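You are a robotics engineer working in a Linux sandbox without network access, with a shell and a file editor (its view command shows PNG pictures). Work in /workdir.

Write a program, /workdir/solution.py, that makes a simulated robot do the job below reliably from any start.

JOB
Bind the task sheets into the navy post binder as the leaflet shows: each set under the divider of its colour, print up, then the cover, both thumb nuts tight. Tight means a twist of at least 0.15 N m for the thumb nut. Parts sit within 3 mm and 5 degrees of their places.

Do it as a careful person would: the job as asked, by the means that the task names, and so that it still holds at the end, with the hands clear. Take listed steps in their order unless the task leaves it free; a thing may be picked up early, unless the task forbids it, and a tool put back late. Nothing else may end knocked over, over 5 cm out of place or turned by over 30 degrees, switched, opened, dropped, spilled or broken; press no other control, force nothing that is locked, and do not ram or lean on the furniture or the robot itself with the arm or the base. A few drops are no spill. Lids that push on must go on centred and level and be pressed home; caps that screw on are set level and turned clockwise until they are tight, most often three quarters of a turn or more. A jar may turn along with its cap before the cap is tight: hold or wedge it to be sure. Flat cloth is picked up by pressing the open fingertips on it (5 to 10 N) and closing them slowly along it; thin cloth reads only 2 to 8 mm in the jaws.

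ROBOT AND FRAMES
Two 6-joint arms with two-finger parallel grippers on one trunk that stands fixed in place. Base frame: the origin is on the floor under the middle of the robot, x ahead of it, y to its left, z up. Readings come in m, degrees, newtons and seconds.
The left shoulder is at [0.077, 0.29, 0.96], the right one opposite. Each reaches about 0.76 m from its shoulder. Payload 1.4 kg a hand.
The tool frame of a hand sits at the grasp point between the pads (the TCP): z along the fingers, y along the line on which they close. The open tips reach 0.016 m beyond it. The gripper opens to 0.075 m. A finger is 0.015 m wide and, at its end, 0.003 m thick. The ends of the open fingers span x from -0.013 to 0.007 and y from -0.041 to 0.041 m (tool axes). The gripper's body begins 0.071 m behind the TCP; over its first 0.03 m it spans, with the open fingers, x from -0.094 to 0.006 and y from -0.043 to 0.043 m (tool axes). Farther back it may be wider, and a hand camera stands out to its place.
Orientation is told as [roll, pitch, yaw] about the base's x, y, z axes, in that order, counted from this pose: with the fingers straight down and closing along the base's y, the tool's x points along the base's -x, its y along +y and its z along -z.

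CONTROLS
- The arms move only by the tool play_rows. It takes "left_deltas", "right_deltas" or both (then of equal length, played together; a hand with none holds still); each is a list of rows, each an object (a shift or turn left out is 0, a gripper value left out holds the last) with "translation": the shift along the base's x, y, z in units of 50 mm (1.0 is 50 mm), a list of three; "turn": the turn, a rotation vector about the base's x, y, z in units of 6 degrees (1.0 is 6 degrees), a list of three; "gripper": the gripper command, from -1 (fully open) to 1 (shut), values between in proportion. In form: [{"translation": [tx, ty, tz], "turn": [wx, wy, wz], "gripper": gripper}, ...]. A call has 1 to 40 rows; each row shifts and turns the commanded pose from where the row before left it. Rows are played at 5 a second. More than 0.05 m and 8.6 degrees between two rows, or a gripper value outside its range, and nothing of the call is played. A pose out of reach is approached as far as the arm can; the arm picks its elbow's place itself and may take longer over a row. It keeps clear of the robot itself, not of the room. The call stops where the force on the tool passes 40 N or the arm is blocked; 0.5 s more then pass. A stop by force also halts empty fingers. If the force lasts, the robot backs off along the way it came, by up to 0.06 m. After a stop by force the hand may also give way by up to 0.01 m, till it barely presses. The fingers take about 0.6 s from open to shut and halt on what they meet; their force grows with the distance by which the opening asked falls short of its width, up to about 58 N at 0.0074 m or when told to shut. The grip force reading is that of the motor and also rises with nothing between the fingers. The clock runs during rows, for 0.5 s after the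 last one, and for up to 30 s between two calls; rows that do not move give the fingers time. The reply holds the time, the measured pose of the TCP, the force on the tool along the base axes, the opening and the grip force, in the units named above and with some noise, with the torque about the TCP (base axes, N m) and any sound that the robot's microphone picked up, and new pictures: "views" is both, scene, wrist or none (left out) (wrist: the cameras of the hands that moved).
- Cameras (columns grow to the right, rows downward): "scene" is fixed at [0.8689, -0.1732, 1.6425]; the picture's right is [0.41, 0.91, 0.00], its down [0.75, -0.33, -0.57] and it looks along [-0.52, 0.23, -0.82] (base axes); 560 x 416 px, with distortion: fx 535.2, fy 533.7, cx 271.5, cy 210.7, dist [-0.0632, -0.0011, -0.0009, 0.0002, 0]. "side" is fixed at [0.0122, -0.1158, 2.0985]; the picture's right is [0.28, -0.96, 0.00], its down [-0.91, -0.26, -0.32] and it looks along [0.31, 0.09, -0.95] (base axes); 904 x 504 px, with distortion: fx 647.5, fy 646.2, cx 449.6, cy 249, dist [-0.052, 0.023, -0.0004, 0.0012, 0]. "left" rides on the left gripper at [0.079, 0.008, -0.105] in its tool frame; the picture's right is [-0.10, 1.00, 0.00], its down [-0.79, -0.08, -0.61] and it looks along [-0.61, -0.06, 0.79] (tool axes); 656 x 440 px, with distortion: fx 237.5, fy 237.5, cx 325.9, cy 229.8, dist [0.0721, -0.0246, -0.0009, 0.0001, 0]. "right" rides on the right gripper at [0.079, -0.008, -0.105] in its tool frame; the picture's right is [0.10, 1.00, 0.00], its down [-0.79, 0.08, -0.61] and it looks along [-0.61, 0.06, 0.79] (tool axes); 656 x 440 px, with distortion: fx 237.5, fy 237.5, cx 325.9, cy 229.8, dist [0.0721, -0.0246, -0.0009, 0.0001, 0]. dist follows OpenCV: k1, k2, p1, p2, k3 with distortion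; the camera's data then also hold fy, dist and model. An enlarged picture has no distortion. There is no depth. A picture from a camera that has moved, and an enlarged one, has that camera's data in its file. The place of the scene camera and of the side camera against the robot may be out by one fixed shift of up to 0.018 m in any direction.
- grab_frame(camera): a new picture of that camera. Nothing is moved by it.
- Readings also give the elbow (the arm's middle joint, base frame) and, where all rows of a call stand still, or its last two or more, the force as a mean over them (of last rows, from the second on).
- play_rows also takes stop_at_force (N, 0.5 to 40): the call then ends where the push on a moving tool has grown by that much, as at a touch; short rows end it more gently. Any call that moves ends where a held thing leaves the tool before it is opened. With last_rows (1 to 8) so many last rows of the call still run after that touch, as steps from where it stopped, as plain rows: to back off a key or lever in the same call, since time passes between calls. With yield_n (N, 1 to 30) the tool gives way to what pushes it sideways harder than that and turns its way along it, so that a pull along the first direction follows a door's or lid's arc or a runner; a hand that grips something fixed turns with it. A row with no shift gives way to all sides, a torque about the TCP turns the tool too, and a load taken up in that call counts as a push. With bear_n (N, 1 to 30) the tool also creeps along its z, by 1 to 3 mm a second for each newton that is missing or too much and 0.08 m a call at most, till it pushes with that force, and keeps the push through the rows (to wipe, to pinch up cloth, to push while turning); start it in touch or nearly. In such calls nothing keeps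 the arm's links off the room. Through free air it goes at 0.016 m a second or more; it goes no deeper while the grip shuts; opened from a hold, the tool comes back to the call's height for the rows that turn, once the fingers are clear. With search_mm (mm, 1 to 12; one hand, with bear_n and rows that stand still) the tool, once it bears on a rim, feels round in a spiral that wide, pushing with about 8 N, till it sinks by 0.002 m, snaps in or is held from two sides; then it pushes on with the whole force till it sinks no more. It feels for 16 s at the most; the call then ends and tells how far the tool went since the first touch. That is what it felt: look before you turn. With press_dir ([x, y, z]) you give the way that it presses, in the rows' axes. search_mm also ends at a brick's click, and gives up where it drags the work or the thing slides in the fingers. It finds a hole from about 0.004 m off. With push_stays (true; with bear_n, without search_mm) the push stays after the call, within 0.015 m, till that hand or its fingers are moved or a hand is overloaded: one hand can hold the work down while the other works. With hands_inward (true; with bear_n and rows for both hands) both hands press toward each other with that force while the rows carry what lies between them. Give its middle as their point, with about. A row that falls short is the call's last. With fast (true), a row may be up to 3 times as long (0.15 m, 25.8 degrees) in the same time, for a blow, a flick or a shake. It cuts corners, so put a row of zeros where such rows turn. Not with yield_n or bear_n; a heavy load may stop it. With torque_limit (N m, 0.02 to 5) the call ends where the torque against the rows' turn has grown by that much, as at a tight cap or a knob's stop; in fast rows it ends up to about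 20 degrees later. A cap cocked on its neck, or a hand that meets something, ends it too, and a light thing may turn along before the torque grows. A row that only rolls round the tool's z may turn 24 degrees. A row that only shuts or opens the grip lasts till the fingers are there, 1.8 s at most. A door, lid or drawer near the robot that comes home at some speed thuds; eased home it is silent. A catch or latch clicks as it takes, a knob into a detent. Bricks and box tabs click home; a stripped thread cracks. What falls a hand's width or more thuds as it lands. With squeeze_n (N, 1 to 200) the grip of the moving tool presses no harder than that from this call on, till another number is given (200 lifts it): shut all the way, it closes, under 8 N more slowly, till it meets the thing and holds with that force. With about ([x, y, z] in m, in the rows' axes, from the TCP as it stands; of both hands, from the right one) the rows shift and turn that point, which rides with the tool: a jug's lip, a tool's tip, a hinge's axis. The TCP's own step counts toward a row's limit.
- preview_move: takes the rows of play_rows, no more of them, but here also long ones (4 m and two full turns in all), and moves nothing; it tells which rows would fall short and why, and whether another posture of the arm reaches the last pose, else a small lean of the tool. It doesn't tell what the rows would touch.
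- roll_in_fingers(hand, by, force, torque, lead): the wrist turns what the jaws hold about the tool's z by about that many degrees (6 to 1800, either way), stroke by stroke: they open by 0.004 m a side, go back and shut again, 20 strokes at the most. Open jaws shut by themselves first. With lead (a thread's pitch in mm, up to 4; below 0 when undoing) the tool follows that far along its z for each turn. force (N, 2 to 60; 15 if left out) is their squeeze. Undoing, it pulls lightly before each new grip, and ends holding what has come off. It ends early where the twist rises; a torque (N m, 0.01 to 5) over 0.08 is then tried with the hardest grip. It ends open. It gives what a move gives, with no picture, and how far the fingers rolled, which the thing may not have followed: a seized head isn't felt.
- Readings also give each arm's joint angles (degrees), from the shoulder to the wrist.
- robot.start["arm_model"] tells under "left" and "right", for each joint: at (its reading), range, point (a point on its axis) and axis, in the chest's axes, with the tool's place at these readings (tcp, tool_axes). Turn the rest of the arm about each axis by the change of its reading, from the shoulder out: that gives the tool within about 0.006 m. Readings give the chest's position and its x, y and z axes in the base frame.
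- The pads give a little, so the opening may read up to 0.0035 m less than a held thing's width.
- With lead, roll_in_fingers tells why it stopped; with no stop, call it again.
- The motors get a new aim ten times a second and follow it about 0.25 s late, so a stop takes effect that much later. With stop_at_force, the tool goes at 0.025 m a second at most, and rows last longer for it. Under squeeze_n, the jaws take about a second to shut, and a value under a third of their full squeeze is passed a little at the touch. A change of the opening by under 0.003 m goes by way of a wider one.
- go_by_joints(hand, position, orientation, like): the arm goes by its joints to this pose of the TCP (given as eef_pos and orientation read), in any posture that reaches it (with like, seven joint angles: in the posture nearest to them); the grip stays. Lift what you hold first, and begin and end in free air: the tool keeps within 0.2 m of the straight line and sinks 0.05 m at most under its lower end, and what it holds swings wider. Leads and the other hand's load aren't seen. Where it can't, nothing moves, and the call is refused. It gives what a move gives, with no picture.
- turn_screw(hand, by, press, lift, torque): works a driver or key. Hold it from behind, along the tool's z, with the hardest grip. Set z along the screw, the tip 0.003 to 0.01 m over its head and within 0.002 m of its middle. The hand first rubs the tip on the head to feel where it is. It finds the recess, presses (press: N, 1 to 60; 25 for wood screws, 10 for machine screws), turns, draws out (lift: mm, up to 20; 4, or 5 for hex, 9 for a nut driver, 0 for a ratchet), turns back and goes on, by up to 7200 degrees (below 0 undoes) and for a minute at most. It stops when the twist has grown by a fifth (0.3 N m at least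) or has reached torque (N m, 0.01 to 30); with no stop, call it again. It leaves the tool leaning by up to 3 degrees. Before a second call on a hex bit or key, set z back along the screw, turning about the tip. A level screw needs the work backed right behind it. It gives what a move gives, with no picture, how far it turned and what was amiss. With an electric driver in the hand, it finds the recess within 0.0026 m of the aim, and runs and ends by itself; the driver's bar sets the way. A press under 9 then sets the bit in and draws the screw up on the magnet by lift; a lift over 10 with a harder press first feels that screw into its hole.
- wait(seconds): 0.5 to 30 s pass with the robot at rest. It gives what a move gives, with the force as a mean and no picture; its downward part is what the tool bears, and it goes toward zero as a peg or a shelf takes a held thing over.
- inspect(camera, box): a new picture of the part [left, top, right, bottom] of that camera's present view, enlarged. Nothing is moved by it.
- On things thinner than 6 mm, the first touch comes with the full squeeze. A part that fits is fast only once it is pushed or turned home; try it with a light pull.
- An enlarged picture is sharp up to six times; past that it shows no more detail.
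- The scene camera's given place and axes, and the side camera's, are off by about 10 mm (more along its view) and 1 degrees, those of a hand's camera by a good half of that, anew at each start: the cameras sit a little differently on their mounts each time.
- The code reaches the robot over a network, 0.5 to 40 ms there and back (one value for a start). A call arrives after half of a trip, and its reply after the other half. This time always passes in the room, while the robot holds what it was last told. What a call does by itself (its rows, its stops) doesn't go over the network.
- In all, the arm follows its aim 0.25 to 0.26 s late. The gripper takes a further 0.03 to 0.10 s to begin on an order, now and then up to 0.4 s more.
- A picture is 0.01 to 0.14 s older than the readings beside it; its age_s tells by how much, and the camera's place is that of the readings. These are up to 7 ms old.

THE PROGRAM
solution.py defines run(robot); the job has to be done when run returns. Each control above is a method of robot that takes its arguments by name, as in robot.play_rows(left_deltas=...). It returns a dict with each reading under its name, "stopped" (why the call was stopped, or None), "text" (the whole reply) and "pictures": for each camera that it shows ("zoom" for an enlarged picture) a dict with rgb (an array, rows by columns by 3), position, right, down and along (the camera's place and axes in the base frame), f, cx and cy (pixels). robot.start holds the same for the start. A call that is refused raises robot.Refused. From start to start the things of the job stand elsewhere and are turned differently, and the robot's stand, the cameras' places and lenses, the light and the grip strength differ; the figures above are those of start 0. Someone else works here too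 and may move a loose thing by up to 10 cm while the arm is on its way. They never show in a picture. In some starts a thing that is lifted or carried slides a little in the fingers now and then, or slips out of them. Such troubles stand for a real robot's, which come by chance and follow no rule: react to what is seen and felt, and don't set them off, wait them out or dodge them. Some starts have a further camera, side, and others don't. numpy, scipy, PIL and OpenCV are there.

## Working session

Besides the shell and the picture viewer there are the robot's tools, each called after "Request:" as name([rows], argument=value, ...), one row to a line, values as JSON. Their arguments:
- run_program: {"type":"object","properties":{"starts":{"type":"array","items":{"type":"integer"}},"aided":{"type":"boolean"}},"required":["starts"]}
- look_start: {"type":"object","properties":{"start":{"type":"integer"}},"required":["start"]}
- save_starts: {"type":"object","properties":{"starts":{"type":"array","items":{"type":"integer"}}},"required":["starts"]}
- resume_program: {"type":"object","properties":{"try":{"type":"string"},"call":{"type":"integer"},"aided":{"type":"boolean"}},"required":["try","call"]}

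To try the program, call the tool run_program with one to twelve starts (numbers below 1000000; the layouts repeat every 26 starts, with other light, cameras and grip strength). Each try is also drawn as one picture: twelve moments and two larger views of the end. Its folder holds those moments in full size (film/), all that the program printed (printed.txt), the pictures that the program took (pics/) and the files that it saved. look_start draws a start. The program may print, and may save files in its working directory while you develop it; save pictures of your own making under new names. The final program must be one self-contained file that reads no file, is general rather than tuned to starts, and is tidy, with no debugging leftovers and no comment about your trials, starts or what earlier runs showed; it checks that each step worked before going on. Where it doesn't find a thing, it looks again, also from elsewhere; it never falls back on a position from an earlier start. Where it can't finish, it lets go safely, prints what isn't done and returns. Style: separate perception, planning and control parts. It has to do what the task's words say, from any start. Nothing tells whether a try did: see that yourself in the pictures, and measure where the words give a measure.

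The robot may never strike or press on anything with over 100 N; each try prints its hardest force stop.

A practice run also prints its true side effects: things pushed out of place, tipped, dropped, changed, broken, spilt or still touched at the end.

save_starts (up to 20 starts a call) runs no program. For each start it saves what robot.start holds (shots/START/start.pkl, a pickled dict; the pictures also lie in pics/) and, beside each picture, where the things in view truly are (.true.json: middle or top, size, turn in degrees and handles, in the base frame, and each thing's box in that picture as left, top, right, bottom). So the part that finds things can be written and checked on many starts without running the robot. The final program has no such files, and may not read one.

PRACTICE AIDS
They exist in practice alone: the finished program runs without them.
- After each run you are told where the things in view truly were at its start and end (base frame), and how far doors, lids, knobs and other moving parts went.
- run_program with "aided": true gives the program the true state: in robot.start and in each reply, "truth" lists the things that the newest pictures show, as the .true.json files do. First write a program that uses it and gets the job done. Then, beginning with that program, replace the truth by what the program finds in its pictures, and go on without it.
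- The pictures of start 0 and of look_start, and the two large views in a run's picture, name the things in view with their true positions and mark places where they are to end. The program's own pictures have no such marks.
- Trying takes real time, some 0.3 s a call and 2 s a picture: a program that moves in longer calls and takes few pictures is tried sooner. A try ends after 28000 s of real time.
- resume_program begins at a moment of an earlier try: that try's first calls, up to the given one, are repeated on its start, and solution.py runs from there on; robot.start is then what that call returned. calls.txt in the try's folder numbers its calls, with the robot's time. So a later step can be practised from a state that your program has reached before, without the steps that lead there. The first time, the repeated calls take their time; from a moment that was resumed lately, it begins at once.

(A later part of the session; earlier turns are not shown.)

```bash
                miss = self.hole_miss(sheet)
                aside, height = np.linalg.norm(miss[:, :2], axis=1).max(), miss[:, 2].mean()
                if height < -5.5 * MM or pressed > 9:
                    break
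                sink = height > 4 * MM or aside < 0.9 * MM or height < -2 * MM
                pressed += bool(sink and height < 1.5 * MM)
                self.steer(sheet, height - 3 * MM * sink, gain=0.75)
            self.see_holes(sheet)
            miss = self.hole_miss(sheet)
            if miss[:, 2].max() < -2.5 * MM and np.abs(miss[:, :2]).max() < 4 * MM:
                return
            self.right.rise(0.012 + 0.004 * pressed)
        raise Trouble(f"the {sheet.name} does not go onto the posts")

    def release_sheet(self, sheet):
        hand, scene = self.right, self.scene
        hand.open(sheet.thickness + 0.008)
        self.belief.place(sheet.name, bound_pose(scene.bound), spread(1 * MM, 1 * DEG), "binder")
        self.belief.loosen("binder", spread((2 * MM, 2 * MM, 0), (0, 0, 1 * DEG)))
        scene.bound += 1
        hand.slide(shift(*scene.pose("binder")[:3, :3] @ [0.05, 0, 0.004]) @ hand.pose, speed=0.04)
        hand.rise(0.03)

    def flatten(self, sheet):
        """See that the last sheet lies flat on the posts, and press it down if it hangs."""
        hand, scene = self.left, self.scene
        place = bound_pose(scene.bound - 1)
        for _ in range(3):
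            self.watch_posts()
            pictures = self.eyes.look("left", self.eyes.round_posts())
            self.belief.place(sheet.name, place, spread((1 * MM, 1 * MM, 5 * MM), (1 * DEG, 2.5 * DEG, 1 * DEG)), "binder")
            seen = self.eyes.sheet("left", sheet, pictures, without=["binder"])
            self.eyes.posts("left", pictures) if sheet is SHEETS[-1] else self.eyes.binder("left", pictures)
            if not seen:
                self.find(hand, "binder")
                continue
            miss = move(scene.pose(sheet.name, "binder"), POSTS) - move(place, POSTS)
            if np.abs(miss[:, :2]).max() > 3 * MM:
                raise Trouble(f"the {sheet.name} lies beside the posts")
            if miss[:, 2].max() < 3 * MM:
                return
            self.press_stack()
        raise Trouble(f"the {sheet.name} does not lie flat")

    def press_stack(self):
        """Press the sheets down between the posts with the left fingertips."""
        hand, scene = self.left, self.scene
        self.right.go_to(shift(0, -0.1, 0.08) @ self.right.pose)
        hand.shut()
        spot = move(scene.pose("binder"), [0.0, 0.0, stack_top(scene.bound) + TIP_Z])
        room = hand.room(without=("binder", "desk"))
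        pose = next((pose for pose in (upright(*spot, yaw * DEG, tilt * DEG) for tilt in (0, 15) for yaw in (0, 30, -30, 60))
                     if room.reach(pose, clearance=0.01) is not None), None)
        if pose is None:
            raise Trouble("the left hand has no room at the posts")
        hand.go_to(shift(0, 0, 0.05) @ pose)
        hand.slide(shift(0, 0, -0.004) @ pose, speed=0.03)
        hand.rise(0.05)

    # ----- the nuts -----

    def fasten(self, post):
        scene = self.scene
        if post not in scene.screwed:
            name = scene.held["left"] or self.fetch_nut()
            self.seat_nut(name, post)
        self.tight.discard(post)
        self.tighten(post)
        self.tight.add(post)

    def find_nut(self):
        """The name of a loose nut, looked for where the fixed cameras suggest and then along the desk."""
        scene, eyes = self.scene, self.eyes

        def places():
            spots = [spot for camera in eyes.fixed for spot in eyes.nut_spots(camera, eyes.look(camera)[0])]
            yield from (point for score, point in sorted(spots, key=lambda spot: -spot[0])[:3] if score > 0.7)
            middle = (scene.front + scene.back) / 2
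            for y in scene.pose("sorter")[1, 3] + np.array([0.17, -0.2, 0.35, 0.0, 0.6]):
                yield np.array([middle, y, DESK_Z])

        for point in () if scene.loose_nuts() else places():
            hand = self.left if point[1] > -0.08 else self.right
            self.rest(self.hands[OTHER[hand.name]])
            if self.look_at(hand, point):
                eyes.find_nuts(hand.name, eyes.look(hand.name)[0], near=point)
            if scene.loose_nuts():
                break
        if not scene.loose_nuts():
            raise Trouble("no loose thumb nut is to be found")
        return max(scene.loose_nuts(), key=lambda name: scene.pose(name)[1, 3])

    def fetch_nut(self):
        """Get a nut into the left hand, if need be by way of a place where that hand can take it squarely."""
        scene = self.scene
        for _ in range(6):
            if scene.held["right"]:
                self.set_down_nut(self.right)
            name = self.find_nut()
            hand, grasp = nut_pick(scene, name)
            hand = self.hands[hand]
            self.rest(self.hands[OTHER[hand.name]])
            if not self.pick_nut(hand, name, grasp):
                continue
            if hand is self.left and fit_to_screw(scene.pose("left", name)):
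                return name
            self.set_down_nut(hand)
        raise Trouble("a thumb nut cannot be picked up")

    def pick_nut(self, hand, name, grasp):
        """Returns False, with the nut looked for anew, if it does not lie as was thought."""
        scene, eyes = self.scene, self.eyes
        hand.open(NUT_OPENING)
        hand.go_to(scene.pose(name) @ grasp @ shift(0, 0, -NUT_APPROACH))
        for back in (0.018, 0.0):
            pictures = eyes.look(hand.name, eyes.round_nut(name))
            if not eyes.nut(hand.name, name, pictures):
                scene.nuts.remove(name)
                eyes.find_nuts(hand.name, pictures[0], near=scene.pose(name)[:3, 3])
                hand.rise(0.03)
                return False
            hand.slide(scene.pose(name) @ grasp @ shift(0, 0, -back))
        hand.settle(scene.pose(name) @ grasp, within=1 * MM)
        if not hand.shut(0.019, 0.026):
            scene.nuts.remove(name)
            raise Trouble("the fingers missed the thumb nut")
        self.belief.place(name, inverse(grasp), spread(2 * MM, (4 * DEG, 4 * DEG, 0)), hand.name)
        scene.held[hand.name] = name
        hand.rise(0.04)
        self.see_held_nut(hand, eyes.look(hand.name, eyes.round_nut(name)))
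        return True

    def see_held_nut(self, hand, pictures):
        name = self.scene.held[hand.name]
        for sigma in (1.0, 4.0):
            self.belief.loosen(name, sigma * spread(1 * MM, (1.5 * DEG, 1.5 * DEG, 0)))
            if self.eyes.nut(hand.name, name, pictures):
                return
        raise Trouble("the thumb nut is not seen in the hand")

    def set_down_nut(self, hand):
        scene, name = self.scene, self.scene.held[hand.name]
        place = nut_stop(scene, hand.name, name)
        hand.go_to(shift(0, 0, 0.04) @ place @ scene.pose(hand.name, name))
        self.see_held_nut(hand, self.eyes.look(hand.name))
        hand.slide(shift(0, 0, 0.006) @ place @ scene.pose(hand.name, name))
        hand.slide(shift(0, 0, -0.003) @ place @ scene.pose(hand.name, name), speed=0.03)
        hand.open(NUT_OPENING)
        self.belief.hang(name, None, spread(0.006, (3 * DEG, 3 * DEG, 0)))
        hand.slide(hand.pose @ shift(0, 0, -NUT_APPROACH))
        pictures = self.eyes.look(hand.name, self.eyes.round_nut(name))
        if not self.eyes.nut(hand.name, name, pictures):
            scene.nuts.remove(name)
            self.eyes.find_nuts(hand.name, pictures[0], near=place[:3, 3])

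    def nut_miss(self, name, post):
        """Where a nut's foot is from a post's tip, in the binder's axes."""
        return move(self.scene.pose(name, "binder"), [0, 0, -NUT_HEIGHT / 2]) - POSTS[post] - [0, 0, POST_TOP]

    def seat_nut(self, name, post):
        """Lower the carried nut onto a post and give it a first turn."""
        hand, scene, eyes = self.left, self.scene, self.eyes
        angles = nut_stroke(scene, name, scene.pose("binder") @ nut_on_post(post, 0), scene.pose("left", name), 160 * DEG)

        def tool(height, aside=0.0):
            nut = scene.pose("binder") @ nut_on_post(post, height) @ turn(0, 0, angles[0])
            pose = nut @ scene.pose("left", name)
            return shift(*-aside * unit(pose[:3, 0] * [1, 1, 0])) @ pose

        def seated():
            pictures = eyes.look("left", eyes.round_nut(name))
            self.belief.loosen("binder", spread((1.5 * MM, 1.5 * MM, 0), (0, 0, 1 * DEG)))
            self.belief.loosen("left play", JOINT_PLAY / 2)
            self.see_held_nut(hand, pictures)
            miss = self.nut_miss(name, post) if eyes.binder("left", pictures) else np.ones(3)
            return miss[2] < -1.7 * MM and np.linalg.norm(miss[:2]) < 2 * MM

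        hand.go_to(tool(0.04, 0.008))
        for _ in range(4):
            hand.slide(tool(0.022, 0.008))
            pictures = eyes.look("left", move(scene.pose("binder") @ nut_on_post(post, 0), grid([-0.018, 0.018], [-0.018, 0.018], [-0.018, 0.032])))
            self.see_held_nut(hand, pictures)
            if not (eyes.binder("left", pictures) and eyes.posts("left", pictures)):
                self.find(hand, "binder")
                raise Trouble("the post is not where it was")
            hand.slide(tool(0.008))
            pressed = 0
            for _ in range(20):
                miss = self.nut_miss(name, post)
                aside, height = np.linalg.norm(miss[:2]), miss[2]
                if height < -2.8 * MM or pressed > 3:
                    break
                sink = height > 4 * MM or aside < 0.7 * MM or height < -1 * MM
                pressed += bool(sink and height < 1 * MM)
                hand.slide(between(hand.pose, tool(height - 3 * MM * sink), 0.75))
            if seated():
                self.stroke(name, angles, scene.pose(name)[:3, 3])
                if seated():
                    scene.screwed[post] = name
                    return self.let_nut_go(post)
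            hand.rise(0.015)
        raise Trouble("the thumb nut does not go onto its post")

    def stroke(self, name, angles, home):
        """Turn the gripped nut about its own axis. Returns the angle at which the torque ended that, or None."""
        hand = self.left
        axis, start = self.scene.pose(name)[:3, 3], hand.pose
        drift = np.clip(home - axis, -1.5 * MM, 1.5 * MM) * [1, 1, 0]
        poses = [shift(*axis + share * drift) @ turn(0, 0, angle - angles[0]) @ shift(*-axis) @ start
                 for share, angle in zip(np.linspace(0, 1, len(angles)), angles)]
        stopped = hand.try_slide(*poses[1:], speed=0.3, torque_limit=TIGHTENING)
        if stopped and "torque" not in stopped:
            raise Trouble(f"the left hand was {stopped}")
        return -yaw_of(hand.pose @ inverse(start)) % (2 * np.pi) if stopped else None

    def let_nut_go(self, post):
        name = self.scene.screwed[post]
        height = self.nut_miss(name, post)[2]
        self.belief.place(name, nut_on_post(post, height), spread((0.3 * MM, 0.3 * MM, 1 * MM), (1 * DEG, 1 * DEG, 0)), "binder")
        self.belief.loosen("binder", spread((3 * MM, 3 * MM, 0), (0, 0, 5 * DEG)))
        self.left.open(STROKE_OPENING)

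    def tighten(self, post):
        """Turn a nut stroke by stroke until it is down on the cover and stops a fresh stroke at once."""
        hand, scene, eyes = self.left, self.scene, self.eyes
        name = scene.screwed[post]
        home = scene.pose(name)[:3, 3]
        hand.open(STROKE_OPENING)
        for _ in range(24):
            gap = self.nut_miss(name, post)[2] + POST_TOP - stack_top(scene.bound)
            angles = nut_stroke(scene, name, shift(*scene.pose(name)[:3, 3]), nut_grasp(0), 200 * DEG)

            def tool(angle=angles[0]):
                return shift(*scene.pose(name)[:3, 3]) @ nut_grasp(angle)

            grasp = scene.pose("left", name)
            if np.linalg.norm(grasp[:3, 3]) < 0.025 and hand.pose[2, 2] < -0.99:
                hand.slide(*map(tool, np.linspace(yaw_of(hand.pose @ FINGERS_DOWN), angles[0], 10)[1:]), speed=0.3)
            else:
                hand.rise(0.03)
                hand.go_to(shift(0, 0, 0.035) @ tool())
                self.see_screwed_nut(post)
                hand.slide(tool())
            self.see_screwed_nut(post)
            hand.settle(tool(), within=1.2 * MM)
            if not hand.shut(0.019, 0.026):
                raise Trouble("the fingers missed the thumb nut")
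            turned = self.stroke(name, angles, home)
            self.let_nut_go(post)
            if turned is not None and wrap(turned) < 35 * DEG:
                self.see_screwed_nut(post)
                if self.nut_miss(name, post)[2] + POST_TOP - stack_top(scene.bound) > 2.5 * MM:
                    raise Trouble("the thumb nut sticks above the cover")
                return hand.rise(0.05)
        raise Trouble("the thumb nut does not get tight")

    def see_screwed_nut(self, post):
        scene, name = self.scene, self.scene.screwed[post]
        pictures = self.eyes.look("left")
        if not self.eyes.binder("left", pictures):
            self.left.rise(0.05)
            self.find(self.left, "binder")
            raise Trouble("the binder is not where it was")
        if not (self.eyes.nut("left", name, pictures) or self.eyes.nut("left", name)):
            scene.nuts.remove(scene.screwed.pop(post))
            raise Trouble("the thumb nut is not on its post")


def run(robot):
    job = Job(robot)
    try:
        job.do()
    except (Trouble, robot.Refused) as trouble:
        print(f"Stopped: {trouble}.")
    job.finish()
    print("Not done: " + "; ".join(job.undone()) + "." if job.undone() else "The binder is complete.")
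E
python3 - <<'E'
def sub(f,a,b):
    s=open(f).read(); assert a in s,(f,a); open(f,'w').write(s.replace(a,b))
def cut(f,a,b,new):
    s=open(f).read(); i=s.index(a); j=s.index(b,i) if b else len(s); open(f,'w').write(s[:i]+new+s[j:])
sub('src/00_head.py','from dataclasses','from contextlib import suppress\nfrom dataclasses')
sub('src/60_ctl.py','''    def travel(self, goal, speed=0.18):
        """Go through free air to true joint angles."""
        stopped = self.follow(self.room().route(goal)[1:], speed, keep_corners=True)''','''    def travel(self, goal, path=None):
        """Go through free air to true joint angles."""
        stopped = self.follow((self.room().route(goal) if path is None else path)[1:], 0.18, keep_corners=True)''')
sub('src/55_task.py','NUT_APPROACH = 0.05\n','STROKE_OPENING = 0.035\nNUT_APPROACH = 0.05\n')
cut('src/55_task.py','def nut_picks','def nut_stop','''def fit_to_screw(grasp):
    """Whether a nut that is held so can be set on a post in view of the hand's camera."""
    return grasp[2, 2] < -0.8 and grasp[2, 0] > -0.15 and abs(grasp[2, 1]) < 0.2


def nut_pick(scene, name):
    """The hand that is to take a nut, and its grasp."""
    nut, picks = scene.pose(name), []
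    for hand in HANDS:
        room = Room(scene, hand, without=[name], opening=NUT_OPENING, alone=True)
        for yaw, tilt in grid(np.arange(0, 360, 15) * DEG, np.array([0, 15, 30, 45, -20, -40]) * DEG):
            grasp = nut_grasp(yaw, tilt)
            pose = nut @ grasp
            if pose[2, 2] < -0.65 and abs(pose[2, 1]) < 0.25 and (ease := nut_ease(room, pose)) > 0:
                direct = hand == "left" and fit_to_screw(grasp)
                picks.append((ease + 2 * direct - 2 * abs(tilt) - 0.1 * abs(yaw_of(pose @ FINGERS_DOWN)), hand, grasp))
    if not picks:
        raise Trouble("a thumb nut lies out of reach")
    return max(picks, key=lambda pick: pick[0])[1:]


''')
sub('src/55_task.py','return shift(*post) @ shift(0, 0, POST_TOP','return shift(*POSTS[post]) @ shift(0, 0, POST_TOP')
sub('src/55_task.py','''    run = max(runs, key=len)
''','''    run = max(runs, key=len)
    if len(run) < 5:
        raise Trouble("the left hand has no room to turn the thumb nut")
''')
sub('src/55_task.py',"can turn it; empty if there are none.","can turn it.")
E
python3 build.py; python3 -m pyflakes sol.py 2>&1 | head
cat > t.py <<'E'
from dbg import *
import time
for s in range(26):
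    sc=true_scene(s); B=sc.belief; line=f'{s:2d}'; t=time.time()
    for i,sh in enumerate(SHEETS):
        room=Room(sc,'right',opening=.016,alone=True); pose=sc.pose(sh.name)@sheet_grasp(sh); j=room.reach(pose); up=room.reach(shift(0,0,.055)@pose)
        if j is None or up is None: line+=' X'+str(j is None); sc.filed.remove(sh); continue
        B.joints['right']=j; B.sag['right']=0*j; B.opening['right']=.002; B.hang(sh.name,'right',spread(.001,.01)); sc.held['right']=sh.name; sc.filed.remove(sh)
        try: f,e=sheet_exit(sc); d=(e-pose)[:3,3]; line+=f' {d[2]:.2f}/{-d[0]:.2f}/{np.linalg.norm(to_step(inverse(pose)@e)[3:])/DEG:.0f}'
        except Trouble: line+=' none'
        sc.held['right']=None
    out=[]
    for i,n in enumerate(named(truth_of(s),'thumb nut')):
        try: h,g=nut_pick(sc,f'nut {i}'); out.append(f'{h} {np.arcsin(g[2,0])/DEG:.0f}')
        except Trouble: out.append('none')
    print(line,out,f'{time.time()-t:.1f}')
E
export OMP_NUM_THREADS=1 OPENBLAS_NUM_THREADS=1; python3 t.py
```

```text
python3.13: No module named pyflakes
 0 0.20/0.00/0 0.20/0.00/0 0.20/0.00/0 0.08/0.00/0 0.08/0.00/0 0.20/0.00/0 0.08/0.00/0 ['left 0', 'right 0'] 1.7
 1 0.20/0.03/0 0.20/0.00/0 0.20/0.00/0 0.08/0.00/0 0.08/0.00/0 0.20/0.00/0 0.08/0.00/0 ['left 0', 'right 0'] 1.6
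 2 0.20/0.00/0 0.20/0.00/0 0.20/0.00/0 0.08/0.00/0 0.08/0.00/0 0.20/0.00/0 0.08/0.00/0 ['left -30', 'right 0'] 2.2
 3 0.20/0.00/0 0.20/0.00/0 0.20/0.00/0 0.08/0.00/0 0.08/0.00/0 0.20/0.00/0 0.08/0.00/0 ['left 0', 'left 0'] 1.4
 4 0.20/0.00/0 0.20/0.00/0 0.20/0.00/0 0.08/0.00/0 0.08/0.00/0 0.20/0.00/0 0.08/0.00/0 ['left 0', 'left 0'] 1.2
 5 0.20/0.00/0 0.20/0.00/0 0.20/0.00/0 0.08/0.00/0 0.08/0.00/0 0.20/0.00/0 0.08/0.00/0 ['left 0', 'right 0'] 2.1
 6 0.20/0.00/0 0.20/0.00/0 0.20/0.00/0 0.08/0.00/0 0.08/0.00/0 0.20/0.00/0 0.08/0.00/0 ['left 0', 'right 0'] 1.3
 7 0.20/0.00/0 0.20/0.00/0 0.20/0.00/0 0.08/0.00/0 0.08/0.00/0 0.20/0.00/0 0.08/0.00/0 ['left 0', 'left 0'] 1.3
 8 0.20/0.00/0 0.20/0.00/0 0.20/0.00/0 0.08/0.00/0 0.08/0.00/0 0.20/0.00/0 0.08/0.00/0 ['right -30', 'right 20'] 1.8
 9 0.20/0.00/0 0.20/0.00/0 0.20/0.00/0 0.08/0.00/0 0.08/0.00/0 0.20/0.00/0 0.08/0.00/0 ['left 0', 'left 0'] 1.2
10 0.20/0.03/10 0.20/0.00/0 0.20/0.00/0 0.08/0.00/0 0.08/0.00/0 0.20/0.03/10 0.08/0.00/0 ['left 0', 'left 0'] 1.8
11 0.20/0.00/0 0.20/0.00/0 0.20/0.00/0 0.08/0.00/0 0.08/0.00/0 0.20/0.00/0 0.08/0.00/0 ['right 0', 'left 20'] 1.6
12 0.20/0.00/10 0.20/0.00/0 0.20/0.00/0 0.08/0.00/0 0.08/0.00/0 0.20/0.00/0 0.08/0.00/0 ['left 0', 'left -30'] 1.7
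13 0.20/0.03/10 0.20/0.00/0 0.20/0.00/0 0.08/0.00/0 0.08/0.00/0 0.20/0.03/10 0.08/0.00/0 ['left 0', 'left 0'] 1.5
14 0.20/0.00/0 0.20/0.00/0 0.20/0.00/0 0.08/0.00/0 0.08/0.00/0 0.20/0.00/0 0.08/0.00/0 ['left 0', 'left 0'] 1.4
15 0.20/0.00/0 0.20/0.00/0 0.20/0.00/0 0.08/0.00/0 0.08/0.00/0 0.20/0.00/0 0.08/0.00/0 ['right 0', 'left 0'] 1.5
16 0.20/0.00/0 0.20/0.00/0 0.20/0.00/0 0.08/0.00/0 0.08/0.00/0 0.20/0.00/0 0.08/0.00/0 ['left 20', 'left 0'] 1.6
17 0.20/0.03/0 0.20/0.00/0 0.20/0.00/0 0.08/0.00/0 0.08/0.00/0 0.20/0.00/0 0.08/0.00/0 ['left 0', 'left 0'] 1.5
18 0.20/0.00/0 0.20/0.00/0 0.20/0.00/0 0.08/0.00/0 0.08/0.00/0 0.20/0.00/0 0.08/0.00/0 ['left -30', 'right 0'] 1.6
19 0.20/0.00/0 0.20/0.00/0 0.20/0.00/0 0.08/0.00/0 0.08/0.00/0 0.20/0.00/0 0.08/0.00/0 ['right -30', 'right 0'] 1.6
20 0.20/0.00/10 0.20/0.00/0 0.20/0.00/0 0.08/0.00/0 0.08/0.00/0 0.20/0.00/10 0.08/0.00/0 ['left -30', 'left 0'] 2.3
21 0.20/0.00/0 0.20/0.00/0 0.20/0.00/0 0.08/0.00/0 0.08/0.00/0 0.20/0.00/0 0.08/0.00/0 ['right 0', 'left 0'] 1.5
22 0.20/0.00/0 0.20/0.00/0 0.20/0.00/0 0.08/0.00/0 0.08/0.00/0 0.20/0.00/0 0.08/0.03/0 ['left 0', 'right -30'] 1.5
23 0.20/0.00/0 0.20/0.00/0 0.20/0.00/0 0.08/0.00/0 0.08/0.00/0 0.20/0.00/0 0.08/0.00/0 ['left 0', 'left 0'] 1.7
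24 0.20/0.00/0 0.20/0.00/0 0.20/0.00/0 0.08/0.00/0 0.08/0.00/0 0.20/0.00/0 0.08/0.00/0 ['left 0', 'right 0'] 1.5
25 0.20/0.00/0 0.20/0.00/0 0.20/0.00/0 0.08/0.00/0 0.08/0.00/0 0.20/0.00/0 0.08/0.00/0 ['left 0', 'right 0'] 1.3
```

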